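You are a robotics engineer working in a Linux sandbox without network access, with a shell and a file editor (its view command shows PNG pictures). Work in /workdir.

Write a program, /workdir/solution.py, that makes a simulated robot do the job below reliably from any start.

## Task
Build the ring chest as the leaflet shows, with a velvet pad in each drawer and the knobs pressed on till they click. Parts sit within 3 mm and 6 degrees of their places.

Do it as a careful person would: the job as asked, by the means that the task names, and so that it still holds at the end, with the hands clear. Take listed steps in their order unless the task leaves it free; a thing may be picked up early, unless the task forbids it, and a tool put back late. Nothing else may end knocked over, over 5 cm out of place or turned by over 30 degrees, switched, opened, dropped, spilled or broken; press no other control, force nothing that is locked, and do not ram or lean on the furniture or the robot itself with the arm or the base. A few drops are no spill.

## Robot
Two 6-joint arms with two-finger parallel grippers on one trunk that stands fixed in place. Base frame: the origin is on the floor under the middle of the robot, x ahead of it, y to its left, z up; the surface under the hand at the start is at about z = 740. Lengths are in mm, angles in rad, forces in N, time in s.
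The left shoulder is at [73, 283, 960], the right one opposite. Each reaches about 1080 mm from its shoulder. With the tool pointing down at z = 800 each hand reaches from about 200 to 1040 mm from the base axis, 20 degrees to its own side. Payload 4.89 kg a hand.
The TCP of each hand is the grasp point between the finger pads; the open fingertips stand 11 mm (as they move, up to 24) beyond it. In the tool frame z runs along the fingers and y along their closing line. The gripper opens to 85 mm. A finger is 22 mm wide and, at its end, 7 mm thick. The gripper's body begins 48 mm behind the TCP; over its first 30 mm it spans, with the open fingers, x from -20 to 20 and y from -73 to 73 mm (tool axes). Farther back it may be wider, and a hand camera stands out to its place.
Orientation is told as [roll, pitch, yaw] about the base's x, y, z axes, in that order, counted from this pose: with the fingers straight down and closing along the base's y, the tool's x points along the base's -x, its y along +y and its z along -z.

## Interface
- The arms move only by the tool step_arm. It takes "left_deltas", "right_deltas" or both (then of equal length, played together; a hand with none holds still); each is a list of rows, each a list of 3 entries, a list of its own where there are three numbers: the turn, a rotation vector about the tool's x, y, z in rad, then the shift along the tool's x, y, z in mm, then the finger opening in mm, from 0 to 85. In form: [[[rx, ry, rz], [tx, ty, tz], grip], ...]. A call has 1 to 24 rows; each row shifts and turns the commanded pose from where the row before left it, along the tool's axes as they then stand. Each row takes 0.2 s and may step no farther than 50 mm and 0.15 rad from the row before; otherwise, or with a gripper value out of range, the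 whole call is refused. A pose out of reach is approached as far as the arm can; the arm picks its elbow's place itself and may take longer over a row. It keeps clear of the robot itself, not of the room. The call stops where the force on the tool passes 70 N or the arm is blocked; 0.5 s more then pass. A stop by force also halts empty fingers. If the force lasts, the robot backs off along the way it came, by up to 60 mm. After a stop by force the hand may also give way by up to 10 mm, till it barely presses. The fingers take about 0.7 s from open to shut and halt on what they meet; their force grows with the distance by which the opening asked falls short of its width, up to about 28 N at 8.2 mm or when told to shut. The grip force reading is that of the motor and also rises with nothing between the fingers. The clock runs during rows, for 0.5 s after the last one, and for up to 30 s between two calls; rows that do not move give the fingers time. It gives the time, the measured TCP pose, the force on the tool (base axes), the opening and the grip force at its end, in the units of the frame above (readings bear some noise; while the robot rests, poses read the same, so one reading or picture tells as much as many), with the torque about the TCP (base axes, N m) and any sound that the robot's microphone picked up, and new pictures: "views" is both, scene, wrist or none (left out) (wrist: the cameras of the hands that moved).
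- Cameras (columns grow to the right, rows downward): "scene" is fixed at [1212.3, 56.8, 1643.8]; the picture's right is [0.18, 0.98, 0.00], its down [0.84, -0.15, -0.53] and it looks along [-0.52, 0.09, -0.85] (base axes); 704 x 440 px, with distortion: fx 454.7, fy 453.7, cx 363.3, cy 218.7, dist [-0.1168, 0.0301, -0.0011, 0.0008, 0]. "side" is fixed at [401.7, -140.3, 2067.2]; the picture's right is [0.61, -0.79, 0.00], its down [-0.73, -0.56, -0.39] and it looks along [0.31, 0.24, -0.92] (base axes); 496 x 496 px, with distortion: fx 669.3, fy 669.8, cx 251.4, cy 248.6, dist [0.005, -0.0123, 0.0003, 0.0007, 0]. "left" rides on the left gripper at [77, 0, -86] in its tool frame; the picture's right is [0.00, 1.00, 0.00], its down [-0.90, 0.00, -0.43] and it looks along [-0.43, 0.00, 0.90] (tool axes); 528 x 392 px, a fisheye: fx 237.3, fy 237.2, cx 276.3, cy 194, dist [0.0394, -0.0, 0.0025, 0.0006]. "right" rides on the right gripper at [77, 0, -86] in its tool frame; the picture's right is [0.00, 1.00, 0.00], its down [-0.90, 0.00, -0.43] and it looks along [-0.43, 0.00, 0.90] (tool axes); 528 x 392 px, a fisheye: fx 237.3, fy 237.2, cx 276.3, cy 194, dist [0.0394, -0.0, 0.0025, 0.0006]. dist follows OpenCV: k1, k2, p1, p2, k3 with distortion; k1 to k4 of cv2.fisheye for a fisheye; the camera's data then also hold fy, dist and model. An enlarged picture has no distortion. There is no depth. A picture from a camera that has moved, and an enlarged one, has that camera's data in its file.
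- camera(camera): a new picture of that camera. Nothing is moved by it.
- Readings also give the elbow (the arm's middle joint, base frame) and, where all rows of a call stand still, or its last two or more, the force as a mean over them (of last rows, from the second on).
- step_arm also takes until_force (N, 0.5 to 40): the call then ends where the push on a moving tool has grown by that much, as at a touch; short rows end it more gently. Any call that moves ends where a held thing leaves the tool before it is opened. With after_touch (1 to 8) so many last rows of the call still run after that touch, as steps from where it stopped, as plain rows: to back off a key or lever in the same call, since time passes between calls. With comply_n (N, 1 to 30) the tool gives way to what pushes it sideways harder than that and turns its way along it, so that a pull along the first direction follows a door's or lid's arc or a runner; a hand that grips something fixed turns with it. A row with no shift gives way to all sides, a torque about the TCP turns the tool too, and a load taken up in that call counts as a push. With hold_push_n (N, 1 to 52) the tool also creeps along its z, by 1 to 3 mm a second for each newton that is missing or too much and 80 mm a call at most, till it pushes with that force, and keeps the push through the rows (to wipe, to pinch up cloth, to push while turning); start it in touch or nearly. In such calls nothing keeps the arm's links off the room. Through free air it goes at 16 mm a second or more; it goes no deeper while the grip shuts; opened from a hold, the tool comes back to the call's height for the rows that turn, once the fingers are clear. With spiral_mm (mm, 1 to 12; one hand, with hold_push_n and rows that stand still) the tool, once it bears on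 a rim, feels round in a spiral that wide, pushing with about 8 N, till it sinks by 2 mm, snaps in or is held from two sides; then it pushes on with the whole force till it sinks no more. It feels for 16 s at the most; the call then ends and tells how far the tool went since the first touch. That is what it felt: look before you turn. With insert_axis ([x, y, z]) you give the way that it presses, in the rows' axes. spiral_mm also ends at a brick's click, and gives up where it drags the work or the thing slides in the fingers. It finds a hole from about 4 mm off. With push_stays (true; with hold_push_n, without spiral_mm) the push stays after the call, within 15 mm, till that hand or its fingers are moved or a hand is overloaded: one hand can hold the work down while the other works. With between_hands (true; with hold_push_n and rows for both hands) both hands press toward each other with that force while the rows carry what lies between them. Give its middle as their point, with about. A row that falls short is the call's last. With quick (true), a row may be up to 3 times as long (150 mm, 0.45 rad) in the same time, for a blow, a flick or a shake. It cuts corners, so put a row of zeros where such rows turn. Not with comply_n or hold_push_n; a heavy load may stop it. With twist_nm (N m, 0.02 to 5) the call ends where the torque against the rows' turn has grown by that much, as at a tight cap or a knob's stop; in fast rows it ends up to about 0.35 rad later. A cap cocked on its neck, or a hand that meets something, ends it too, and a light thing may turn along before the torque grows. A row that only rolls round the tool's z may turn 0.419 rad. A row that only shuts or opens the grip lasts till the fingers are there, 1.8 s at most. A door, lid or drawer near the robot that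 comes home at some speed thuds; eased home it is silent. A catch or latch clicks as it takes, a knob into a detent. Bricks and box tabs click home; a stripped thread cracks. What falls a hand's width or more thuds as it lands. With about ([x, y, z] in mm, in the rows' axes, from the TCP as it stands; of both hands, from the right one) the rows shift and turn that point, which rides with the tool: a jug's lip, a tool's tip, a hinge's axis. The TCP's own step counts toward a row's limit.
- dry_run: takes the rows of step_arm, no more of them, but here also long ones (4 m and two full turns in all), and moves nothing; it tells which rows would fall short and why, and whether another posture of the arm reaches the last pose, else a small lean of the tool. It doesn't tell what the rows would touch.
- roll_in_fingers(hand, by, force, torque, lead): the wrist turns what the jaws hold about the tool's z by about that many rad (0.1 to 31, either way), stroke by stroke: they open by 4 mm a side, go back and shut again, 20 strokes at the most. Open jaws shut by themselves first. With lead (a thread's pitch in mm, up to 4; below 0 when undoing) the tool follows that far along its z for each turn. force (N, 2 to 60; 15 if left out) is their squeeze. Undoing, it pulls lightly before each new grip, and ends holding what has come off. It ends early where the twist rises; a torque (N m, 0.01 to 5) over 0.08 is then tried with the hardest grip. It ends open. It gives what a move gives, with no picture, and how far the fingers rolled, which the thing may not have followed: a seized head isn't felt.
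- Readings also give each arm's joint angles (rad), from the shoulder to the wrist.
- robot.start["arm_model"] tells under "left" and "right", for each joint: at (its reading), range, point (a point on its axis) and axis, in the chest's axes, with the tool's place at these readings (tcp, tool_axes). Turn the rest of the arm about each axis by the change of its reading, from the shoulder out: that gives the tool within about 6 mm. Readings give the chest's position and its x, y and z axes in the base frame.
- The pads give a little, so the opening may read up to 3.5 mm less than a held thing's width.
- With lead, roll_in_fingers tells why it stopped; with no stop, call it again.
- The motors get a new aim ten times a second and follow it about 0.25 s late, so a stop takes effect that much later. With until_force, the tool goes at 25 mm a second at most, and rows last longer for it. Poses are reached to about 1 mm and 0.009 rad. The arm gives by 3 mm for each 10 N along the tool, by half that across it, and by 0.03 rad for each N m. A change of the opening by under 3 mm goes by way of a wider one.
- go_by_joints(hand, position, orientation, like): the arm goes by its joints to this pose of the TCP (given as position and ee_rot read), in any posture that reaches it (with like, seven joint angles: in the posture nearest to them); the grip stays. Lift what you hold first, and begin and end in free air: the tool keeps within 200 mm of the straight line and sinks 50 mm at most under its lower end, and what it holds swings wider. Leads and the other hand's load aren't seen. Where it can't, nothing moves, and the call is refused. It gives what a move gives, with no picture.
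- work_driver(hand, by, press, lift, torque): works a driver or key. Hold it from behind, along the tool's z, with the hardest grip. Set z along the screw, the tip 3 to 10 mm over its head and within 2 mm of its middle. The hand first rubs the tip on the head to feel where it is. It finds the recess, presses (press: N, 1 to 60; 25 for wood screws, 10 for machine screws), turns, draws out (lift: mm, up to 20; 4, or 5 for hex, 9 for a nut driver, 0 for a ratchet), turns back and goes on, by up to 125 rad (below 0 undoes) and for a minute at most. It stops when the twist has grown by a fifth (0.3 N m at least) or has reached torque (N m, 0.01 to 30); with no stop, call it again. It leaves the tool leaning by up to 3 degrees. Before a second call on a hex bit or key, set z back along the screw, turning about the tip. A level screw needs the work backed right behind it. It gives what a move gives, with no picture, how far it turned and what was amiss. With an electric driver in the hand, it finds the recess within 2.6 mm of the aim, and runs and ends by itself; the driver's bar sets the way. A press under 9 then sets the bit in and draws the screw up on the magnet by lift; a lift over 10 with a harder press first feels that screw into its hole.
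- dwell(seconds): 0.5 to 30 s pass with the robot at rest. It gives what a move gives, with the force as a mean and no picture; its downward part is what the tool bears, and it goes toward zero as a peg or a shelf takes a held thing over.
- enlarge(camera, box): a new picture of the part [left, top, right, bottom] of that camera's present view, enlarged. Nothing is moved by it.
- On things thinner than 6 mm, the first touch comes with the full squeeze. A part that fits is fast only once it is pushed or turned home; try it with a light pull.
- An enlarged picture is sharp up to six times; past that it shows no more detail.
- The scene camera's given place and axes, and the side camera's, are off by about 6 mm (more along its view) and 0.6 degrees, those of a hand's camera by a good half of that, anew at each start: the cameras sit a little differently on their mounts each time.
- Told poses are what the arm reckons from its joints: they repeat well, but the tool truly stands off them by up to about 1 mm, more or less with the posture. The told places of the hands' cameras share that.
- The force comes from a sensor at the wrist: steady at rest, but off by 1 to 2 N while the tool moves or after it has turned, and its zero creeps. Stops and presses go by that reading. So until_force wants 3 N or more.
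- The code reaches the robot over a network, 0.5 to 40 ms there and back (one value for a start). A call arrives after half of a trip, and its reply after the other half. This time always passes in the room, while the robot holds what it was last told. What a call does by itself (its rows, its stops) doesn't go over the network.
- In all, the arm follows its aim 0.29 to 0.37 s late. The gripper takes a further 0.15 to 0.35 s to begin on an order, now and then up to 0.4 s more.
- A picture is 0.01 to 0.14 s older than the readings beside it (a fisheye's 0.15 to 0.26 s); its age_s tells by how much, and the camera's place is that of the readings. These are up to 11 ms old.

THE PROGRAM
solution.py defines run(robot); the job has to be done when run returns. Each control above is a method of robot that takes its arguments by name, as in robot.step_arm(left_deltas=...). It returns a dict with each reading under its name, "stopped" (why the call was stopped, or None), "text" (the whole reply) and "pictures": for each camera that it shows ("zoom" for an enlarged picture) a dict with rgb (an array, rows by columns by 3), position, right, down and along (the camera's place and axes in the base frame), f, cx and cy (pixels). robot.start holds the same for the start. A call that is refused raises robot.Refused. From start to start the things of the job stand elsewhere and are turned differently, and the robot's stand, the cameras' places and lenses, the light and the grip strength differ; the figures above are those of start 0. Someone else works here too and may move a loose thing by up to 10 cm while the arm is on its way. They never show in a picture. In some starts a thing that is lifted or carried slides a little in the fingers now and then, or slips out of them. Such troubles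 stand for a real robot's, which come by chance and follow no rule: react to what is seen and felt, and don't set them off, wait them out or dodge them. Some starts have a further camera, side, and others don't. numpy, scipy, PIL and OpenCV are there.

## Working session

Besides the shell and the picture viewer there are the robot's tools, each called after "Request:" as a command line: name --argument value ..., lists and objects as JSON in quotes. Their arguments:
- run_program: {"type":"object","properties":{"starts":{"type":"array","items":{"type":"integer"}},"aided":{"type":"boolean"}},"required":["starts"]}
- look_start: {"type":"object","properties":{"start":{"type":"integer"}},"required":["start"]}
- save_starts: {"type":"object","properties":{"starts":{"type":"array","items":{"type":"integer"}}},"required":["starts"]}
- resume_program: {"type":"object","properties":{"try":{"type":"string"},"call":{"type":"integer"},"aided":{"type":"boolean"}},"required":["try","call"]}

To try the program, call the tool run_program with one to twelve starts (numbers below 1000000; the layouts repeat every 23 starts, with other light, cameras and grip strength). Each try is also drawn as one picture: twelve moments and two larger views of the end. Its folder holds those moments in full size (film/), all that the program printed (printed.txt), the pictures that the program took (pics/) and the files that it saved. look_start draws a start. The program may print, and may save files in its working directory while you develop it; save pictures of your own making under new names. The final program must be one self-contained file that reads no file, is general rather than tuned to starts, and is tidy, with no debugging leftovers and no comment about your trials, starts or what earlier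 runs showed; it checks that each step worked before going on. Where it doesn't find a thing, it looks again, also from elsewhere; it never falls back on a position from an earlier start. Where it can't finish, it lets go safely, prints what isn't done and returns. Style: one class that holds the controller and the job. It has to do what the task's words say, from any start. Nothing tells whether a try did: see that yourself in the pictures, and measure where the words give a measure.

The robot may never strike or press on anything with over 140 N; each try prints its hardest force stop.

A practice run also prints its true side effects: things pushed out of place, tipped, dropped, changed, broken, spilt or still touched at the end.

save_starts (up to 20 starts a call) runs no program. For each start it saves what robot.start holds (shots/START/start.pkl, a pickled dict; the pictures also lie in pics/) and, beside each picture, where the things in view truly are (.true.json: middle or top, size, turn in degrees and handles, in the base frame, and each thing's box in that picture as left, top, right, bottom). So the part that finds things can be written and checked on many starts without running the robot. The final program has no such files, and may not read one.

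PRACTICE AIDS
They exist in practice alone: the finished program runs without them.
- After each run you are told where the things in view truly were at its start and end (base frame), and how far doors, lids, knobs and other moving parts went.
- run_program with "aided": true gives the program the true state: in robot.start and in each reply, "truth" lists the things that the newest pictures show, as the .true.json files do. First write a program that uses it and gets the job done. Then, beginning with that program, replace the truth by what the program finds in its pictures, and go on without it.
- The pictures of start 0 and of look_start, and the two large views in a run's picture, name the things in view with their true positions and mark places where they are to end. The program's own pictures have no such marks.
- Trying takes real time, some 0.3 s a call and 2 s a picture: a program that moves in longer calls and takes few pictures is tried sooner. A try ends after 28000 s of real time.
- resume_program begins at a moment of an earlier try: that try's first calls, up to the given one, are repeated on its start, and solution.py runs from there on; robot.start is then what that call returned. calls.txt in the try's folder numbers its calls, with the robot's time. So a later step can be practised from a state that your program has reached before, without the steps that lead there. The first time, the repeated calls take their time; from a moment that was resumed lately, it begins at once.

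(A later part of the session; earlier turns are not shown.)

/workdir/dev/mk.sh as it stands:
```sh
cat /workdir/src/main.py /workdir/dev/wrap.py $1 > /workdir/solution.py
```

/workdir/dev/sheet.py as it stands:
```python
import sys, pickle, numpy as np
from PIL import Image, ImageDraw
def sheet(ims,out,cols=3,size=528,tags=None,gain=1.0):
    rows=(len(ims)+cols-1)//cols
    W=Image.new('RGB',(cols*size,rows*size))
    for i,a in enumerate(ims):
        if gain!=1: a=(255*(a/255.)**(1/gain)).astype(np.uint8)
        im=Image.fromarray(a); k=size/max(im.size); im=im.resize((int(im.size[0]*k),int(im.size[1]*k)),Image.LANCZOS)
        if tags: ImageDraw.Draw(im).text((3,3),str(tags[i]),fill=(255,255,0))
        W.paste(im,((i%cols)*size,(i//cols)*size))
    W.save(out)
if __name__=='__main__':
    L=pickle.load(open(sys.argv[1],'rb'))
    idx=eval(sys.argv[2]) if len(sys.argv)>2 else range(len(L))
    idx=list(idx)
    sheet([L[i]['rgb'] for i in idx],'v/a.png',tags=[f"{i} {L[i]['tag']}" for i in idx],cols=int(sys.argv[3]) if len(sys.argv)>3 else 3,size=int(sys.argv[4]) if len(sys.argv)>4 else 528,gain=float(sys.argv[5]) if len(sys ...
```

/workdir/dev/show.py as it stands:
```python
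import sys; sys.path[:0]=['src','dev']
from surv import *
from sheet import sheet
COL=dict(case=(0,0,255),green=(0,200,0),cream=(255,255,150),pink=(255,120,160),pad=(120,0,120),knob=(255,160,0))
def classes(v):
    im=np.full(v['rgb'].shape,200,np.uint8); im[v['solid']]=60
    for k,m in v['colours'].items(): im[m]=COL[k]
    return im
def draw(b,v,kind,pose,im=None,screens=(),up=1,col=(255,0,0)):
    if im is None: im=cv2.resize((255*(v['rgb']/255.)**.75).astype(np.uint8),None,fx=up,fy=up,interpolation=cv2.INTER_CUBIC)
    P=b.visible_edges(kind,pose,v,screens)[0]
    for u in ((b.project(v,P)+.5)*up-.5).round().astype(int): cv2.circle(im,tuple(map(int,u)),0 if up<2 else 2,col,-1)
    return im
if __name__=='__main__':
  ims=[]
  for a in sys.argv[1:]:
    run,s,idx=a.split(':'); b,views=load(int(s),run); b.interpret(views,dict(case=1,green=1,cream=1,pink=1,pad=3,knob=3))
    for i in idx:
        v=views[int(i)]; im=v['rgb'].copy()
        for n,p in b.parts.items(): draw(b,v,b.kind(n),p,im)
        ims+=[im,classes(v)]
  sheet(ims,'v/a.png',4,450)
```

```bash
cd /workdir && sh dev/mk.sh && cp src/main.py dev/main_025.py && cat dev/regress.py && python3 -c "import ast;ast.parse(open('solution.py').read())"
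```

```text
"""regress.py RUNGLOB FILTER : refits logged fits, prints those that changed"""
import sys,glob,os; sys.path[:0]=['src','dev']
from rep import *
from multiprocessing import Pool
def tag(f):
    fr=f['a'][0]
    for n in 'LOOSE ON_TABLE UNTURNED UPRIGHT NUDGED IN_HAND IN_DRAWER IN_SLOT ON_STUD'.split():
        if np.allclose(fr,globals()[n]): return n
    return 'SLOT4' if np.allclose(fr,IN_SLOT/4) else 'KNOBHAND'
def one(d):
    b,V,F=openrun(os.path.basename(d)); out=[]; n=0
    for i,f in enumerate(F):
        if 'kind' not in f: continue
        k=b.kind(f['kind']); t=tag(f)
        if not eval(sys.argv[2]): continue
        o=refit(b,V,f); n+=1; g=np.reshape(f['pose'],(-1,4,4))[0]; P=np.vstack(SOLIDS[k])
        if norm(apply(o[0],P)-apply(f['out'][0],P),axis=1).max()>float(sys.argv[3]):
            out.append(f"{d[5:]} fit{i} {f['kind']} {t} old {f['out'][1]:.2f} {(inv(g)@f['out'][0])[:3,3]} new {o[1]:.2f} {(inv(g)@o[0])[:3,3]}")
    return out,n
if __name__=='__main__':
    R_=Pool(2).map(one,sorted(glob.glob('runs/'+sys.argv[1])),1)
    print('\n'.join(sum((r[0] for r in R_),[]))); print(sum(r[1] for r in R_),'fits')
```

Request:
run_program --starts '[39,40,41,42,43,44,45,46,47,48,49,51]'

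```text
start 39: the program ran to its end; ended at 1028 s after 404 calls; force stops 0; side effects: none; picture: runs/025_start39/film.png
truly, at the start (base frame, mm): ring chest case middle [895.0, 214.0, 796.0], turned 75.0 degrees; ring drawer middle [687.0, 162.0, 755.0], turned -56.0 degrees; velvet ring pad middle [874.0, 99.0, 751.0], turned -86.0 degrees; ring drawer middle [841.0, 455.0, 755.0], turned -102.0 degrees; velvet ring pad middle [693.0, -106.0, 751.0], turned 70.0 degrees; ring drawer middle [934.0, 327.0, 755.0], turned -83.0 degrees; velvet ring pad middle [825.0, -259.0, 751.0], turned 102.0 degrees; brass drawer knob middle [824.0, -123.0, 748.0], turned 25.0 degrees; brass drawer knob middle [703.0, 34.0, 748.0], turned -144.0 degrees; brass drawer knob middle [798.0, -24.0, 748.0], turned 60.0 degrees
truly, at the end (base frame, mm): ring chest case middle [843.0, 155.0, 796.0], turned -151.0 degrees; ring drawer middle [840.0, 161.0, 761.0], turned -150.0 degrees; velvet ring pad middle [841.0, 159.0, 760.0], turned -150.0 degrees; ring drawer middle [841.0, 161.0, 795.0], turned -151.0 degrees; velvet ring pad middle [842.0, 158.0, 794.0], turned 30.0 degrees; ring drawer middle [840.0, 161.0, 830.0], turned -150.0 degrees; velvet ring pad middle [841.0, 159.0, 829.0], turned 29.0 degrees; brass drawer knob middle [818.0, 199.0, 830.0], turned -150.0 degrees; brass drawer knob middle [818.0, 199.0, 761.0], turned 30.0 degrees; brass drawer knob middle [819.0, 200.0, 795.0], turned -150.0 degrees
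                                                                                                                                                                                                                                                                                                                                                                                                                                                                                                                                                                                                                                                                                                                                                                                                                                                                                                                                                                                                                                                                                                                                                                                                                                                                                                                                                                                                                                                                                                                                                                                                                                                                                                                                                                                                                                                                                                                                                                                                                                                                                                                                                                                                                                                                                                                                                                                                                                                                                                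                                                                                    
END 3 3 3 1593

start 40: the program ran to its end; ended at 1001 s after 399 calls; force stops 0; side effects: none; picture: runs/025_start40/film.png
truly, at the start (base frame, mm): ring chest case middle [804.0, -36.0, 796.0], turned 12.0 degrees; ring drawer middle [754.0, 249.0, 755.0], turned -69.0 degrees; velvet ring pad middle [690.0, -120.0, 751.0], turned 168.0 degrees; ring drawer middle [803.0, 415.0, 755.0], turned -127.0 degrees; velvet ring pad middle [943.0, -167.0, 751.0], turned 7.0 degrees; ring drawer middle [926.0, 200.0, 755.0], turned -117.0 degrees; velvet ring pad middle [717.0, -296.0, 751.0], turned -171.0 degrees; brass drawer knob middle [946.0, 128.0, 748.0], turned -79.0 degrees; brass drawer knob middle [897.0, 73.0, 748.0], turned 78.0 degrees; brass drawer knob middle [720.0, -50.0, 748.0], turned 173.0 degrees
truly, at the end (base frame, mm): ring chest case middle [847.0, -64.0, 796.0], turned -138.0 degrees; ring drawer middle [842.0, -60.0, 761.0], turned -138.0 degrees; velvet ring pad middle [844.0, -62.0, 760.0], turned 42.0 degrees; ring drawer middle [842.0, -59.0, 795.0], turned -138.0 degrees; velvet ring pad middle [843.0, -61.0, 829.0], turned 43.0 degrees; ring drawer middle [842.0, -59.0, 830.0], turned -138.0 degrees; velvet ring pad middle [843.0, -62.0, 794.0], turned -138.0 degrees; brass drawer knob middle [812.0, -27.0, 830.0], turned 42.0 degrees; brass drawer knob middle [812.0, -27.0, 795.0], turned -138.0 degrees; brass drawer knob middle [812.0, -27.0, 761.0], turned 42.0 degrees
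                                                                                                                                                                                                                                                                                                                                                                                                                                                                                                                                                                                                                                                                                                                                                                                                                                                                                                                                                                                                                                                                                                                                                                                                                                                                                                                                                                                                                                                                                                                                                                                                                                                                                                                                                                                                                                                                                                                                                                                                                                                                                                                                                                                                                                                                                                                                                                                                                                                                                                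                                                                                    
END 3 3 3 1539

start 41: the program ran to its end; ended at 764 s after 344 calls; force stops 0; side effects: none; picture: runs/025_start41/film.png
truly, at the start (base frame, mm): ring chest case middle [862.0, 108.0, 796.0], turned 29.0 degrees; ring drawer middle [694.0, 319.0, 755.0], turned -106.0 degrees; velvet ring pad middle [715.0, 227.0, 751.0], turned -73.0 degrees; ring drawer middle [700.0, 427.0, 755.0], turned -58.0 degrees; velvet ring pad middle [719.0, 60.0, 751.0], turned 114.0 degrees; ring drawer middle [936.0, 337.0, 755.0], turned -89.0 degrees; velvet ring pad middle [849.0, -116.0, 751.0], turned 147.0 degrees; brass drawer knob middle [881.0, -28.0, 748.0], turned 60.0 degrees; brass drawer knob middle [649.0, -137.0, 748.0], turned 142.0 degrees; brass drawer knob middle [934.0, -137.0, 748.0], turned -111.0 degrees
truly, at the end (base frame, mm): ring chest case middle [862.0, 108.0, 796.0], turned 29.0 degrees; ring drawer middle [694.0, 320.0, 755.0], turned -106.0 degrees; velvet ring pad middle [696.0, 319.0, 754.0], turned -106.0 degrees; ring drawer middle [700.0, 427.0, 755.0], turned -58.0 degrees; velvet ring pad middle [719.0, 60.0, 751.0], turned 114.0 degrees; ring drawer middle [936.0, 337.0, 755.0], turned -89.0 degrees; velvet ring pad middle [849.0, -116.0, 751.0], turned 147.0 degrees; brass drawer knob middle [881.0, -28.0, 748.0], turned 60.0 degrees; brass drawer knob middle [649.0, -137.0, 748.0], turned 142.0 degrees; brass drawer knob middle [934.0, -137.0, 748.0], turned -111.0 degrees
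                                                                                                                                                                                                                                                                                                                                                                                                                                                                                                                                                                                                                                                                                                                                                                                                                                                                                                                                                                                                                                                                                                                                                                                                                                                                                                                                                                                                                                                                                                                                                                                                                                                                                                                                                                                                                                                                                                                                                                                                                                                                                                                                                                                                                                                                                                                                                                                                                                                                                                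                                                                                    
END 0 0 0 1020

start 42: the program ran to its end; ended at 1089 s after 429 calls; force stops 0; side effects: none; picture: runs/025_start42/film.png
truly, at the start (base frame, mm): ring chest case middle [843.0, 260.0, 796.0], turned 46.0 degrees; ring drawer middle [794.0, 374.0, 755.0], turned -86.0 degrees; velvet ring pad middle [781.0, 15.0, 751.0], turned -124.0 degrees; ring drawer middle [705.0, 471.0, 755.0], turned -89.0 degrees; velvet ring pad middle [824.0, -92.0, 751.0], turned 125.0 degrees; ring drawer middle [910.0, 377.0, 755.0], turned -104.0 degrees; velvet ring pad middle [893.0, 67.0, 751.0], turned 31.0 degrees; brass drawer knob middle [756.0, 149.0, 748.0], turned -172.0 degrees; brass drawer knob middle [718.0, 218.0, 748.0], turned 106.0 degrees; brass drawer knob middle [696.0, -81.0, 748.0], turned 99.0 degrees
truly, at the end (base frame, mm): ring chest case middle [884.0, 97.0, 796.0], turned -150.0 degrees; ring drawer middle [881.0, 103.0, 761.0], turned -150.0 degrees; velvet ring pad middle [882.0, 100.0, 794.0], turned -151.0 degrees; ring drawer middle [880.0, 103.0, 795.0], turned -150.0 degrees; velvet ring pad middle [883.0, 100.0, 829.0], turned 30.0 degrees; ring drawer middle [880.0, 103.0, 830.0], turned -150.0 degrees; velvet ring pad middle [882.0, 100.0, 760.0], turned 30.0 degrees; brass drawer knob middle [859.0, 141.0, 761.0], turned 30.0 degrees; brass drawer knob middle [859.0, 141.0, 795.0], turned 30.0 degrees; brass drawer knob middle [859.0, 141.0, 830.0], turned -151.0 degrees
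                                                                                                                                                                                                                                                                                                                                                                                                                                                                                                                                                                                                                                                                                                                                                                                                                                                                                                                                                                                                                                                                                                                                                                                                                                                                                                                                                                                                                                                                                                                                                                                                                                                                                                                                                                                                                                                                                                                                                                                                                                                                                                                                                                                                                                                                                                                                                                                                                                                                                                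                                                                                    
END 3 3 3 1544

start 43: the program ran to its end; ended at 975 s after 402 calls; force stops 0; side effects: none; picture: runs/025_start43/film.png
truly, at the start (base frame, mm): ring chest case middle [858.0, -160.0, 796.0], turned -84.0 degrees; ring drawer middle [701.0, 106.0, 755.0], turned -89.0 degrees; velvet ring pad middle [949.0, 74.0, 751.0], turned 72.0 degrees; ring drawer middle [693.0, 189.0, 755.0], turned -92.0 degrees; velvet ring pad middle [874.0, -40.0, 751.0], turned 19.0 degrees; ring drawer middle [812.0, 136.0, 755.0], turned -94.0 degrees; velvet ring pad middle [716.0, -239.0, 751.0], turned 92.0 degrees; brass drawer knob middle [784.0, -56.0, 748.0], turned 169.0 degrees; brass drawer knob middle [710.0, -65.0, 748.0], turned -84.0 degrees; brass drawer knob middle [886.0, -294.0, 748.0], turned 95.0 degrees
truly, at the end (base frame, mm): ring chest case middle [850.0, -186.0, 796.0], turned -120.0 degrees; ring drawer middle [843.0, -183.0, 761.0], turned -120.0 degrees; velvet ring pad middle [846.0, -184.0, 794.0], turned 59.0 degrees; ring drawer middle [844.0, -183.0, 795.0], turned -120.0 degrees; velvet ring pad middle [845.0, -184.0, 760.0], turned 59.0 degrees; ring drawer middle [844.0, -183.0, 830.0], turned -120.0 degrees; velvet ring pad middle [846.0, -184.0, 829.0], turned 60.0 degrees; brass drawer knob middle [805.0, -161.0, 761.0], turned 60.0 degrees; brass drawer knob middle [806.0, -161.0, 795.0], turned 60.0 degrees; brass drawer knob middle [806.0, -160.0, 830.0], turned -120.0 degrees
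                                                                                                                                                                                                                                                                                                                                                                                                                                                                                                                                                                                                                                                                                                                                                                                                                                                                                                                                                                                                                                                                                                                                                                                                                                                                                                                                                                                                                                                                                                                                                                                                                                                                                                                                                                                                                                                                                                                                                                                                                                                                                                                                                                                                                                                                                                                                                                                                                                                                                                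                                                                                    
END 3 3 3 1465

start 44: the program ran to its end; ended at 500 s after 220 calls; force stops 0; side effects: none; picture: runs/025_start44/film.png
truly, at the start (base frame, mm): ring chest case middle [826.0, 63.0, 796.0], turned 12.0 degrees; ring drawer middle [870.0, 199.0, 755.0], turned -99.0 degrees; velvet ring pad middle [901.0, -195.0, 751.0], turned -109.0 degrees; ring drawer middle [729.0, 338.0, 755.0], turned -103.0 degrees; velvet ring pad middle [679.0, 166.0, 751.0], turned -173.0 degrees; ring drawer middle [875.0, 357.0, 755.0], turned -91.0 degrees; velvet ring pad middle [834.0, -75.0, 751.0], turned 55.0 degrees; brass drawer knob middle [920.0, 282.0, 748.0], turned 154.0 degrees; brass drawer knob middle [1015.0, 178.0, 748.0], turned 83.0 degrees; brass drawer knob middle [667.0, -5.0, 748.0], turned 104.0 degrees
truly, at the end (base frame, mm): ring chest case middle [826.0, 63.0, 796.0], turned 12.0 degrees; ring drawer middle [870.0, 199.0, 755.0], turned -99.0 degrees; velvet ring pad middle [901.0, -195.0, 751.0], turned -109.0 degrees; ring drawer middle [729.0, 338.0, 755.0], turned -103.0 degrees; velvet ring pad middle [679.0, 166.0, 751.0], turned -173.0 degrees; ring drawer middle [875.0, 357.0, 755.0], turned -91.0 degrees; velvet ring pad middle [834.0, -75.0, 751.0], turned 55.0 degrees; brass drawer knob middle [920.0, 282.0, 748.0], turned 154.0 degrees; brass drawer knob middle [1015.0, 178.0, 748.0], turned 83.0 degrees; brass drawer knob middle [667.0, -5.0, 748.0], turned 104.0 degrees
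                                                                                                                                                                                                                                                                                                                                                                                                                                                                                                                                                                                                                                                                                                                                                                                                                                                                                                                                                                                                                                                                                                                                                                                                                                                                                                                                                                                                                                                                                                                                                                                                                                                                                                                                                                                                                                                                                                                                                                                                                                                                                                                                                                                                                                                                                                                                                                                                                                                                                                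                                                                                     
END 0 0 0 649

start 45: the program ran to its end; ended at 1042 s after 422 calls; force stops 0; side effects: none; picture: runs/025_start45/film.png
truly, at the start (base frame, mm): ring chest case middle [868.0, 180.0, 796.0], turned -148.0 degrees; ring drawer middle [684.0, 277.0, 755.0], turned -71.0 degrees; velvet ring pad middle [701.0, -93.0, 751.0], turned -170.0 degrees; ring drawer middle [777.0, 475.0, 755.0], turned -66.0 degrees; velvet ring pad middle [802.0, -194.0, 751.0], turned 127.0 degrees; ring drawer middle [942.0, 299.0, 755.0], turned -74.0 degrees; velvet ring pad middle [764.0, 45.0, 751.0], turned -167.0 degrees; brass drawer knob middle [764.0, 121.0, 748.0], turned -11.0 degrees; brass drawer knob middle [975.0, -160.0, 748.0], turned 119.0 degrees; brass drawer knob middle [851.0, -60.0, 748.0], turned -95.0 degrees
truly, at the end (base frame, mm): ring chest case middle [843.0, 155.0, 796.0], turned -165.0 degrees; ring drawer middle [841.0, 161.0, 761.0], turned -165.0 degrees; velvet ring pad middle [842.0, 159.0, 794.0], turned -164.0 degrees; ring drawer middle [841.0, 161.0, 795.0], turned -165.0 degrees; velvet ring pad middle [842.0, 160.0, 829.0], turned -164.0 degrees; ring drawer middle [841.0, 162.0, 830.0], turned -164.0 degrees; velvet ring pad middle [842.0, 159.0, 760.0], turned -164.0 degrees; brass drawer knob middle [830.0, 204.0, 761.0], turned 15.0 degrees; brass drawer knob middle [830.0, 204.0, 830.0], turned -164.0 degrees; brass drawer knob middle [830.0, 204.0, 795.0], turned 15.0 degrees
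                                                                                                                                                                                                                                                                                                                                                                                                                                                                                                                                                                                                                                                                                                                                                                                                                                                                                                                                                                                                                                                                                                                                                                                                                                                                                                                                                                                                                                                                                                                                                                                                                                                                                                                                                                                                                                                                                                                                                                                                                                                                                                                                                                                                                                                                                                                                                                                                                                                                                                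                                                                                    
END 3 3 3 1505

start 46: the program ran to its end; ended at 1140 s after 452 calls; force stops 0; side effects: none; picture: runs/025_start46/film.png
truly, at the start (base frame, mm): ring chest case middle [856.0, 200.0, 796.0], turned -97.0 degrees; ring drawer middle [874.0, 354.0, 755.0], turned -123.0 degrees; velvet ring pad middle [788.0, -19.0, 751.0], turned -13.0 degrees; ring drawer middle [713.0, 536.0, 755.0], turned -85.0 degrees; velvet ring pad middle [676.0, 221.0, 751.0], turned 135.0 degrees; ring drawer middle [834.0, 479.0, 755.0], turned -97.0 degrees; velvet ring pad middle [966.0, -77.0, 751.0], turned 90.0 degrees; brass drawer knob middle [707.0, 299.0, 748.0], turned 171.0 degrees; brass drawer knob middle [881.0, 52.0, 748.0], turned 122.0 degrees; brass drawer knob middle [834.0, 111.0, 748.0], turned 30.0 degrees
truly, at the end (base frame, mm): ring chest case middle [743.0, 116.0, 796.0], turned -166.0 degrees; ring drawer middle [742.0, 123.0, 761.0], turned -166.0 degrees; velvet ring pad middle [743.0, 120.0, 794.0], turned -166.0 degrees; ring drawer middle [741.0, 123.0, 795.0], turned -166.0 degrees; velvet ring pad middle [743.0, 120.0, 760.0], turned 14.0 degrees; ring drawer middle [741.0, 123.0, 830.0], turned -166.0 degrees; velvet ring pad middle [741.0, 120.0, 829.0], turned 15.0 degrees; brass drawer knob middle [730.0, 165.0, 830.0], turned 14.0 degrees; brass drawer knob middle [731.0, 166.0, 761.0], turned 14.0 degrees; brass drawer knob middle [730.0, 166.0, 795.0], turned -166.0 degrees
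                                                                                                                                                                                                                                                                                                                                                                                                                                                                                                                                                                                                                                                                                                                                                                                                                                                                                                                                                                                                                                                                                                                                                                                                                                                                                                                                                                                                                                                                                                                                                                                                                                                                                                                                                                                                                                                                                                                                                                                                                                                                                                                                                                                                                                                                                                                                                                                                                                                                                                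                                                                                    
END 3 3 3 1598

start 47: the program ran to its end; ended at 975 s after 386 calls; force stops 0; side effects: none; picture: runs/025_start47/film.png
truly, at the start (base frame, mm): ring chest case middle [892.0, 157.0, 796.0], turned -70.0 degrees; ring drawer middle [720.0, 341.0, 755.0], turned -98.0 degrees; velvet ring pad middle [739.0, -205.0, 751.0], turned -67.0 degrees; ring drawer middle [854.0, 477.0, 755.0], turned -72.0 degrees; velvet ring pad middle [715.0, 98.0, 751.0], turned 60.0 degrees; ring drawer middle [905.0, 275.0, 755.0], turned -120.0 degrees; velvet ring pad middle [854.0, -140.0, 751.0], turned 60.0 degrees; brass drawer knob middle [791.0, 174.0, 748.0], turned 42.0 degrees; brass drawer knob middle [788.0, 8.0, 748.0], turned -64.0 degrees; brass drawer knob middle [709.0, -22.0, 748.0], turned 53.0 degrees
truly, at the end (base frame, mm): ring chest case middle [810.0, 79.0, 796.0], turned -105.0 degrees; ring drawer middle [802.0, 81.0, 761.0], turned -104.0 degrees; velvet ring pad middle [805.0, 80.0, 829.0], turned -104.0 degrees; ring drawer middle [803.0, 81.0, 795.0], turned -105.0 degrees; velvet ring pad middle [805.0, 81.0, 760.0], turned 76.0 degrees; ring drawer middle [802.0, 81.0, 830.0], turned -104.0 degrees; velvet ring pad middle [806.0, 81.0, 794.0], turned 75.0 degrees; brass drawer knob middle [760.0, 92.0, 795.0], turned -105.0 degrees; brass drawer knob middle [760.0, 92.0, 761.0], turned 76.0 degrees; brass drawer knob middle [759.0, 92.0, 830.0], turned -104.0 degrees
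                                                                                                                                                                                                                                                                                                                                                                                                                                                                                                                                                                                                                                                                                                                                                                                                                                                                                                                                                                                                                                                                                                                                                                                                                                                                                                                                                                                                                                                                                                                                                                                                                                                                                                                                                                                                                                                                                                                                                                                                                                                                                                                                                                                                                                                                                                                                                                                                                                                                                                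                                                                                    
END 3 3 3 1424

start 48: the program ran to its end; ended at 1191 s after 510 calls; force stops 0; side effects: none; picture: runs/025_start48/film.png
truly, at the start (base frame, mm): ring chest case middle [929.0, 216.0, 796.0], turned -96.0 degrees; ring drawer middle [815.0, 280.0, 755.0], turned -85.0 degrees; velvet ring pad middle [714.0, 169.0, 751.0], turned -27.0 degrees; ring drawer middle [700.0, 293.0, 755.0], turned -58.0 degrees; velvet ring pad middle [723.0, -234.0, 751.0], turned -34.0 degrees; ring drawer middle [948.0, 381.0, 755.0], turned -115.0 degrees; velvet ring pad middle [864.0, 7.0, 751.0], turned 136.0 degrees; brass drawer knob middle [779.0, 135.0, 748.0], turned -170.0 degrees; brass drawer knob middle [935.0, -174.0, 748.0], turned -36.0 degrees; brass drawer knob middle [792.0, 15.0, 748.0], turned -152.0 degrees
truly, at the end (base frame, mm): ring chest case middle [829.0, -103.0, 796.0], turned -120.0 degrees; ring drawer middle [823.0, -99.0, 761.0], turned -120.0 degrees; velvet ring pad middle [825.0, -100.0, 760.0], turned -120.0 degrees; ring drawer middle [823.0, -99.0, 795.0], turned -120.0 degrees; velvet ring pad middle [824.0, -101.0, 829.0], turned 60.0 degrees; ring drawer middle [822.0, -99.0, 830.0], turned -120.0 degrees; velvet ring pad middle [825.0, -100.0, 794.0], turned 60.0 degrees; brass drawer knob middle [779.0, 135.0, 748.0], turned -170.0 degrees; brass drawer knob middle [935.0, -174.0, 748.0], turned -36.0 degrees; brass drawer knob middle [756.0, -39.0, 748.0], turned 126.0 degrees
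                                                                                                                                                                                                                                                                                                                                                                                                                                                                                                                                                                                                                                                                                                                                                                                                                                                                                                                                                                                                                                                                                                                                                                                                                                                                                                                                                                                                                                                                                                                                                                                                                                                                                                                                                                                                                                                                                                                                                                                                                                                                                                                                                                                                                                                                                                                                                                                                                                                                                                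                                                                                    
END 3 3 0 1643

start 49: the program ran to its end; ended at 982 s after 397 calls; force stops 0; side effects: none; picture: runs/025_start49/film.png
truly, at the start (base frame, mm): ring chest case middle [801.0, 233.0, 796.0], turned 138.0 degrees; ring drawer middle [696.0, 355.0, 755.0], turned -108.0 degrees; velvet ring pad middle [954.0, -62.0, 751.0], turned -88.0 degrees; ring drawer middle [731.0, 449.0, 755.0], turned -93.0 degrees; velvet ring pad middle [761.0, 65.0, 751.0], turned 133.0 degrees; ring drawer middle [846.0, 401.0, 755.0], turned -113.0 degrees; velvet ring pad middle [796.0, -159.0, 751.0], turned -95.0 degrees; brass drawer knob middle [893.0, 192.0, 748.0], turned 62.0 degrees; brass drawer knob middle [699.0, -122.0, 748.0], turned -64.0 degrees; brass drawer knob middle [683.0, 19.0, 748.0], turned -179.0 degrees
truly, at the end (base frame, mm): ring chest case middle [808.0, 154.0, 796.0], turned -135.0 degrees; ring drawer middle [803.0, 159.0, 761.0], turned -135.0 degrees; velvet ring pad middle [806.0, 157.0, 829.0], turned -136.0 degrees; ring drawer middle [803.0, 159.0, 795.0], turned -135.0 degrees; velvet ring pad middle [805.0, 157.0, 760.0], turned 45.0 degrees; ring drawer middle [803.0, 159.0, 830.0], turned -135.0 degrees; velvet ring pad middle [805.0, 157.0, 794.0], turned -135.0 degrees; brass drawer knob middle [772.0, 190.0, 761.0], turned -135.0 degrees; brass drawer knob middle [772.0, 190.0, 830.0], turned 45.0 degrees; brass drawer knob middle [772.0, 190.0, 795.0], turned -135.0 degrees
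                                                                                                                                                                                                                                                                                                                                                                                                                                                                                                                                                                                                                                                                                                                                                                                                                                                                                                                                                                                                                                                                                                                                                                                                                                                                                                                                                                                                                                                                                                                                                                                                                                                                                                                                                                                                                                                                                                                                                                                                                                                                                                                                                                                                                                                                                                                                                                                                                                                                                                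                                                                                    
END 3 3 3 1462

start 51: the program ran to its end; ended at 1202 s after 481 calls; force stops 0; side effects: none; picture: runs/025_start51/film.png
truly, at the start (base frame, mm): ring chest case middle [861.0, 72.0, 796.0], turned 20.0 degrees; ring drawer middle [672.0, 80.0, 755.0], turned -84.0 degrees; velvet ring pad middle [909.0, -326.0, 751.0], turned 107.0 degrees; ring drawer middle [681.0, 283.0, 755.0], turned -118.0 degrees; velvet ring pad middle [990.0, 53.0, 751.0], turned -167.0 degrees; ring drawer middle [881.0, 301.0, 755.0], turned -95.0 degrees; velvet ring pad middle [785.0, -61.0, 751.0], turned 4.0 degrees; brass drawer knob middle [850.0, -226.0, 748.0], turned 154.0 degrees; brass drawer knob middle [906.0, -210.0, 748.0], turned -54.0 degrees; brass drawer knob middle [966.0, -386.0, 748.0], turned 110.0 degrees
truly, at the end (base frame, mm): ring chest case middle [805.0, 96.0, 796.0], turned -121.0 degrees; ring drawer middle [799.0, 100.0, 761.0], turned -121.0 degrees; velvet ring pad middle [802.0, 99.0, 794.0], turned 59.0 degrees; ring drawer middle [799.0, 100.0, 795.0], turned -120.0 degrees; velvet ring pad middle [801.0, 98.0, 829.0], turned -120.0 degrees; ring drawer middle [799.0, 100.0, 830.0], turned -121.0 degrees; velvet ring pad middle [802.0, 98.0, 760.0], turned 60.0 degrees; brass drawer knob middle [761.0, 122.0, 761.0], turned -121.0 degrees; brass drawer knob middle [761.0, 122.0, 795.0], turned 60.0 degrees; brass drawer knob middle [761.0, 122.0, 830.0], turned -121.0 degrees
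                                                                                                                                                                                                                                                                                                                                                                                                                                                                                                                                                                                                                                                                                                                                                                                                                                                                                                                                                                                                                                                                                                                                                                                                                                                                                                                                                                                                                                                                                                                                                                                                                                                                                                                                                                                                                                                                                                                                                                                                                                                                                                                                                                                                                                                                                                                                                                                                                                                                                                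                                                                                    
END 3 3 3 1639
```

```bash
cd /workdir; for s in 39 40 41 42 43 44 45 46 47 48 49 51; do echo "== $s"; grep -E "Trouble|Not done|heard|Traceback" runs/025_start$s/printed.txt | grep -v "snap\|Not done" | cut -c1-170 | uniq -c; done
```

```text
== 39
== 40
== 41
      2 Trouble: the pad 2 isn't seen in the fingers
     19 Trouble: the pad doesn't lie flat in the green drawer
== 42
      1 Trouble: the lid wasn't felt under the fingers
== 43
== 44
     21 Trouble: the right hand has no part to look at
== 45
== 46
      1 Trouble: the pad doesn't lie flat in the green drawer
      1 Trouble: the knob 0 slipped out of the fingers
== 47
== 48
      1 Trouble: the knob 1 slipped out of the fingers
     14 Trouble: there is no clear way for the left hand
== 49
== 51
      1 Trouble: the lid wasn't felt under the fingers
```

```bash
cd /workdir && cat dev/rep.py; sed -n 1,70p runs/025_start41/printed.txt | cut -c1-220
```

```text
import sys,pickle; sys.path[:0]=['src','dev']
from main import *
from show import draw,classes
from sheet import sheet
np.set_printoptions(precision=2,suppress=True,linewidth=160)
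class R: Refused=ZeroDivisionError
def openrun(d):
    import glob
    d=glob.glob(f'runs/{d}')[0]; L=pickle.load(open(d+'/log.pkl','rb'))
    for v in L['views']: v['rgb']=cv2.imdecode(v['rgb'],1); v['smooth']=cv2.GaussianBlur(v['rgb'].astype(np.float32),(0,0),.8)
    r=R(); r.start=pickle.load(open('shots/0/start.pkl','rb')); b=ChestBuilder(r); b.scores={}
    return b,L['views'],L['fits']
def screens_of(f):
    return f['a'][2] if len(f['a'])>2 else f['k'].get('screens',())
def refit(b,V,f):
    b.hold=f.get('hold',0); b.closed=f.get('closed',set()); b.knobbed=f.get('knobbed',set()); b.mount=dict(f['mount0']); b.level=dict(f['level']); return b.fit(f['kind'],f['pose'],V[f['views'][0]],*f['a'],**f['k'])
if __name__=='__main__':
    b,V,F=openrun(sys.argv[1]); ims=[]; tags=[]; args=sys.argv[2:]; again='re' in args
    up=2
    for a in args:
        if a=='re': continue
        if a[0]=='v': ims.append((255*(V[int(a[1:])]['rgb']/255.)**.75).astype(np.uint8)); tags.append(a); continue
        f=F[int(a)]; b.mount=dict(f['mount']); b.level=dict(f['level']); out=f['out']; b.hold=f.get('hold',0); b.closed=f.get('closed',set()); b.knobbed=f.get('knobbed',set())
        if again: out=refit(b,V,f); print(a,out[1],(inv(f['out'][0])@out[0])[:3,3])
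        for i in f['views']: ims.append(draw(b,V[i],f['kind'],out[0],screens=screens_of(f),up=up)); tags.append(f"fit{a} v{i} {out[1]:.2f}")
    n=len(ims); sheet(ims,'v/a.png',min(n,2 if n<5 else 3 if n<10 else 4),{1:1056,2:800,3:700,4:700}.get(n,528 if n<10 else 400),tags)
#10 t=17.8 survey [0, 3] case(861,105,119) green(698,319,-16) cream(704,428,31) pink(934,332,1) pad0(849,-119,57) pad1(718,57,24) pad2(716,229,17) knob0(648,-141,-0) knob1(880,-31,0) knob2(928,-131,-0) min 0.86 
#19 t=39.4   fit1 drawer [4] match 0.73 d [-1.23 -3.04 -6.2 ] [ 0.34  0.17 -0.15]
#19 t=39.4   fit2 drawer [5] match 0.69 d [ 3.21 -1.14 -5.57] [ 0.1   1.55 -0.03]
#19 t=39.4   fit3 drawer [6] match 0.62 d [ 1.32  1.35 -6.24] [-0.35  0.12 -0.11]
#19 t=39.4   fit4 drawer [7] match 0.92 d [-1.09 -1.74 -6.78] [-0.06  0.37 -0.04]
#19 t=39.4   mount [-81.27  -0.36  92.3 ] [ 0.14 -1.56 -6.18] [-0.94  0.42 -0.41] level 739.31 rms 0.162
#28 t=58.5   fit5 pad [8] match 0.72 d [-0.52  2.04  1.31] [-0.04  0.02  0.11]
#28 t=58.5   fit6 pad [9] match 0.73 d [ 0.06 -0.59  1.2 ] [-0.21 -0.7  -0.18]
#28 t=58.5   fit7 pad [10] match 0.76 d [5.27 1.11 1.33] [ 0.15 -0.05 -0.  ]
#28 t=58.5   fit8 pad [11] match 0.75 d [ 2.43 -0.24  1.4 ] [-0.03 -0.14  0.02]
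#28 t=58.5   mount [-74.82   3.39  83.88] [3.28 1.5  2.62] [ 0.47 -0.17  0.69] level 739.48 rms 0.185
#38 t=79.4 survey [12, 15] case(862,108,118) green(700,318,-16) cream(704,428,32) pink(941,339,2) pad0(847,-115,56) pad1(719,61,23) pad2(717,227,17) knob0(938,-135,-0) knob1(884,-27,-0) knob2(647,-135,0) min 0.82 
#38 t=79.4 ===== the pad in the green drawer 133
#38 t=79.4 pick left pad 2 [716.73 226.76 772.36  17.11   0.     0.  ]
#42 t=91.7   fit10 pad 2 [16] match 0.49 d [-1.25  1.13  0.2 ] [-0. -0.  0.]
#44 t=97.0    touch left short [ 0.13  0.09 -0.41] F [-0.2, -0.6, -1.3] False 
#46 t=99.8     lifted, width 18.0 True
#48 t=104.7   fit11 pad [17] match 0.43 d [-0.73 -0.14  0.16] [-0.06 -0.37  0.16]
#48 t=104.7   fit12 green [17] match 0.53 d [-3.07 -0.72 -0.35] [ 0.   -0.    0.15]
#49 t=109.4   settled 1 [ 0.29  0.03 -0.29] [-0.23  0.03  0.1 ]
#50 t=109.4   fit13 pad [18] match 0.39 d [-0.07  0.03  0.21] [0.04 0.01 0.04]
Trouble: the pad 2 isn't seen in the fingers
#50 t=109.4 put left [715.2  227.48 739.51  17.11   0.     0.  ]
#52 t=116.8    touch left short [ 0.55 -0.34  0.96] F [-0.4, -0.4, 1.2] False 
#65 t=139.8 survey [19, 22] case(863,108,119) green(700,318,-15) cream(704,428,32) pink(941,340,2) pad0(848,-115,56) pad1(719,61,23) pad2(721,228,17) knob0(647,-136,0) knob1(939,-135,0) knob2(880,-28,0) min 0.82 
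#65 t=139.8 ===== the pad in the green drawer 211
#65 t=139.8 pick left pad 2 [720.54 228.19 772.35  17.18   0.    -0.  ]
#69 t=151.8   fit15 pad 2 [23] match 0.49 d [-4.21  0.87  0.14] [-0.   -0.    0.24]
#71 t=155.4    touch left short [0.45 0.31 0.05] F [-0.7, -0.5, 0.2] False 
#73 t=158.3     lifted, width 18.0 True
#75 t=163.2   fit16 pad [24] match 0.41 d [-0.84 -0.16  0.01] [-0.1  -0.22  0.23]
#75 t=163.2   fit17 green [24] match 0.52 d [-3.14 -0.77 -0.34] [ 0.   -0.   -0.05]
#76 t=167.9   settled 1 [0.41 0.07 0.25] [-0.1   0.07  0.18]
#77 t=167.9   fit18 pad [25] match 0.38 d [ 0.05  0.03 -0.07] [ 0.02 -0.26  0.12]
Trouble: the pad 2 isn't seen in the fingers
#77 t=167.9 put left [716.26 227.77 739.45  17.42   0.    -0.  ]
#79 t=175.0    touch left short [0.36 0.03 1.07] F [0.4, -0.2, 1.1] True 
#92 t=197.7 survey [26, 29] case(863,108,119) green(700,318,-16) cream(705,428,32) pink(941,340,2) pad0(848,-115,56) pad1(719,61,23) pad2(719,228,17) knob0(939,-135,-0) knob1(881,-28,0) knob2(648,-136,0) min 0.82 
#92 t=197.7 ===== the pad in the green drawer 279
#92 t=197.7 pick left pad 2 [719.31 227.97 772.37  17.46   0.     0.  ]
#96 t=209.4   fit20 pad 2 [30] match 0.48 d [-1.79  0.61  0.25] [-0.   -0.   -0.06]
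#98 t=212.9    touch left short [-0.13  0.34  0.34] F [0.6, -0.5, 0.1] False 
#100 t=215.8     lifted, width 18.0 True
#102 t=220.4   fit21 pad [31] match 0.43 d [-0.6  -0.17 -2.97] [-0.1  -0.41  0.22]
#102 t=220.4   fit22 green [31] match 0.53 d [-3.69 -1.03 -0.45] [ 0.   -0.    0.16]
#103 t=225.2   settled 1 [-0.37  0.13 -0.02] [0.01 0.05 0.05]
#104 t=225.2   fit23 pad [32] match 0.41 d [-0.01  0.06  0.13] [ 0.04 -0.08  0.1 ]
#105 t=228.2    touch left short [-0.87  0.5   1.37] F [0.1, 0.0, 0.7] True 
#108 t=231.0   fit24 green [33] match 0.71 d [-0.02  0.51 -0.07] [ 0.   -0.    0.22]
#108 t=231.0   fit25 pad [33] match 0.00 d [-0.   -0.05  0.  ] [ 0. -0. -0.]
Trouble: the pad doesn't lie flat in the green drawer
#119 t=251.3 survey [34, 37] case(863,108,119) green(700,319,-15) cream(704,429,32) pink(941,339,2) pad0(848,-115,56) pad1(723,60,24) knob0(939,-136,0) knob1(885,-27,-0) knob2(647,-136,0) min 0.83 {'green'}
#119 t=251.3 ===== the pad in the green drawer 343
#122 t=261.5   fit27 green [38] match 0.66 d [-3.05 -0.66 -0.08] [ 0.   -0.    0.09]
#122 t=261.5   fit28 pad [38] match 0.02 d [-0.   -0.01  0.01] [ 0.01 -0.07 -0.  ]
Trouble: the pad doesn't lie flat in the green drawer
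#132 t=279.8 survey [39, 42] case(863,108,118) green(700,318,-15) cream(704,428,32) pink(941,339,2) pad0(848,-115,56) pad1(723,60,24) knob0(885,-27,-0) knob1(939,-136,-0) knob2(647,-136,0) min 0.85 {'green'}
#132 t=279.8 ===== the pad in the green drawer 374
#135 t=290.0   fit30 green [43] match 0.74 d [-3.22  0.19  0.09] [-0.   -0.    0.17]
#135 t=290.0   fit31 pad [43] match 0.05 d [0.01 0.01 0.03] [ 0.02 -0.14  0.  ]
Trouble: the pad doesn't lie flat in the green drawer
#145 t=308.5 survey [44, 47] case(862,108,119) green(700,318,-15) cream(704,428,32) pink(941,339,2) pad0(847,-115,56) pad1(723,60,24) knob0(885,-27,-0) knob1(939,-136,-0) knob2(649,-135,0) min 0.84 {'green'}
#145 t=308.5 ===== the pad in the green drawer 409
#148 t=318.6   fit33 green [48] match 0.72 d [-2.83 -0.03  0.3 ] [ 0.   -0.    0.22]
#148 t=318.6   fit34 pad [48] match 0.05 d [-0.02  0.01  0.  ] [ 0.01 -0.12 -0.01]
Trouble: the pad doesn't lie flat in the green drawer
#158 t=337.0 survey [49, 52] case(863,108,119) green(700,318,-15) cream(704,428,32) pink(941,339,2) pad0(848,-115,56) pad1(722,60,24) knob0(884,-27,0) knob1(938,-136,-0) knob2(647,-136,0) min 0.82 {'green'}
#158 t=337.0 ===== the pad in the green drawer 444
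#161 t=348.1   fit36 green [53] match 0.74 d [-2.73 -0.31  0.07] [-0.   -0.    0.17]
#161 t=348.1   fit37 pad [53] match 0.05 d [-0.01 -0.01  0.01] [ 0.02 -0.14 -0.01]
```

```bash
cd /workdir && sed -n 1,14p runs/025_start44/printed.txt | cut -c1-260; echo; grep -n -B12 -A14 "slipped" runs/025_start48/printed.txt | cut -c1-240
```

```text
#10 t=17.4 survey [0, 3] case(825,60,103) green(873,196,-9) cream(731,336,-14) pink(876,354,-1) pad0(834,-79,-35) pad1(903,-201,-19) pad2(677,164,-83) knob0(664,-9,0) knob1(1014,175,0) knob2(920,280,0) min 0.82 
#19 t=39.3   fit1 pad [4] match 0.90 d [-2.74  1.19  3.35] [0.32 0.46 0.05]
#19 t=39.3   fit2 pad [5] match 0.70 d [-1.29 -0.18  2.61] [-0.55  0.09 -0.13]
#19 t=39.3   fit3 pad [6] match 0.94 d [0.1  2.38 2.91] [-0.3  -0.39 -0.07]
#19 t=39.3   fit4 pad [7] match 0.88 d [-0.15  2.16  3.12] [-0.15  0.11 -0.02]
#19 t=39.3   mount [-79.08   1.35  83.81] [ 1.65 -2.82  3.19] [-0.46 -0.12  0.23] level 740.08 rms 0.066
Trouble: the right hand has no part to look at
#29 t=59.1 survey [8, 11] case(825,60,103) green(873,197,-10) cream(732,338,-14) pink(879,356,-1) pad0(834,-80,-35) pad1(903,-202,-19) pad2(679,166,-83) knob0(666,-4,0) knob1(921,280,0) knob2(1013,177,-0) min 0.82 
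Trouble: the right hand has no part to look at
#39 t=81.4 survey [12, 15] case(826,60,103) green(873,197,-9) cream(732,337,-14) pink(877,355,-2) pad0(834,-80,-35) pad1(903,-202,-19) pad2(679,165,-83) knob0(666,-5,0) knob1(1018,178,0) knob2(919,281,0) min 0.80 
Trouble: the right hand has no part to look at
#49 t=103.2 survey [16, 19] case(825,59,103) green(873,197,-9) cream(733,338,-14) pink(878,356,-2) pad0(834,-81,-35) pad1(903,-203,-19) pad2(679,166,-83) knob0(664,-11,-0) knob1(1018,177,0) knob2(920,281,-0) min 0.83 
Trouble: the right hand has no part to look at
#59 t=125.3 survey [20, 23] case(825,60,103) green(873,197,-10) cream(732,338,-14) pink(878,356,-1) pad0(834,-79,-35) pad1(903,-201,-19) pad2(679,166,-83) knob0(666,-4,0) knob1(1014,177,0) knob2(921,280,-0) min 0.83 

136-#289 t=661.1   proud 0.4 pink
137-#289 t=661.1   fit72 cream [71] match 0.67 d [-0.51  0.42  0.29] [-0.    0.01 -0.  ]
138-#289 t=661.1   fit73 knob [71] match 0.30 d [-0.48 -0.19  0.35] [ 0. -0. -0.]
139-#289 t=661.1   proud 0.5 cream
140-#289 t=661.1   fit74 green [71] match 0.73 d [-0.21  0.16  0.23] [-0.    0.01  0.15]
141-#289 t=661.1   fit75 knob [71] match 0.30 d [-0.09  0.17  0.1 ] [-0.  0. -0.]
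142-#289 t=661.1   proud 0.2 green
143-#289 t=661.1 pick left knob 1 [ 781.95    8.19  765.48 -150.    -50.      0.  ]
144-#292 t=678.0   fit76 knob [72] match 1.00 d [-0.05 -0.01 -0.03] [ 0. -0. -0.]
145-#294 t=681.4    touch left short [-0.07  0.02 -0.02] F [0.1, -0.4, -0.7] False 
146-#296 t=684.2     lifted, width 14.8 True
147-   #298 t=694.6 step_arm STOP stopped in row 15 (left hand): the held thing left the tool; the commanded pose is now the measured one
148:Trouble: the knob 1 slipped out of the fingers
149-#309 t=715.8 survey [73, 76] case(827,-103,-31) knob0(755,-38,0) knob1(779,136,0) knob2(932,-176,0) min 0.83 
150-#309 t=715.8 ===== the knob on the green drawer 1056
151-#309 t=715.8 pick left knob 0 [751.77 -27.51 765.47 105.   -50.     0.  ]
152-#313 t=729.9   fit78 knob [77] match 0.99 d [ 0.01 -0.01 -0.11] [-0.  0.  0.]
153-#313 t=729.9     lifted, width 26.3 False
154-#313 t=729.9 pick left knob 0 [ 742.66  -42.06  763.5  -165.    -60.     -0.  ]
155-Trouble: there is no clear way for the left hand
156-#324 t=751.5 survey [78, 81] case(827,-103,-31) knob0(755,-39,0) knob1(779,136,0) knob2(932,-176,0) min 0.80 
157-#324 t=751.5 ===== the knob on the green drawer 1103
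158-#324 t=751.5 pick left knob 0 [751.6  -27.78 765.47 105.   -50.     0.  ]
159-#328 t=763.9   fit80 knob [82] match 0.99 d [ 0.16 -0.02 -0.19] [-0.  0.  0.]
160-#328 t=763.9     lifted, width 25.9 False
161-#328 t=763.9 pick left knob 0 [ 742.97  -43.13  763.57 -165.    -60.     -0.  ]
162-Trouble: there is no clear way for the left hand
```

```bash
cd /workdir && python3 dev/rep.py '025_start41' v16 10 v18 13 v33 25 v38 28 22
```

```text
(no output)
```

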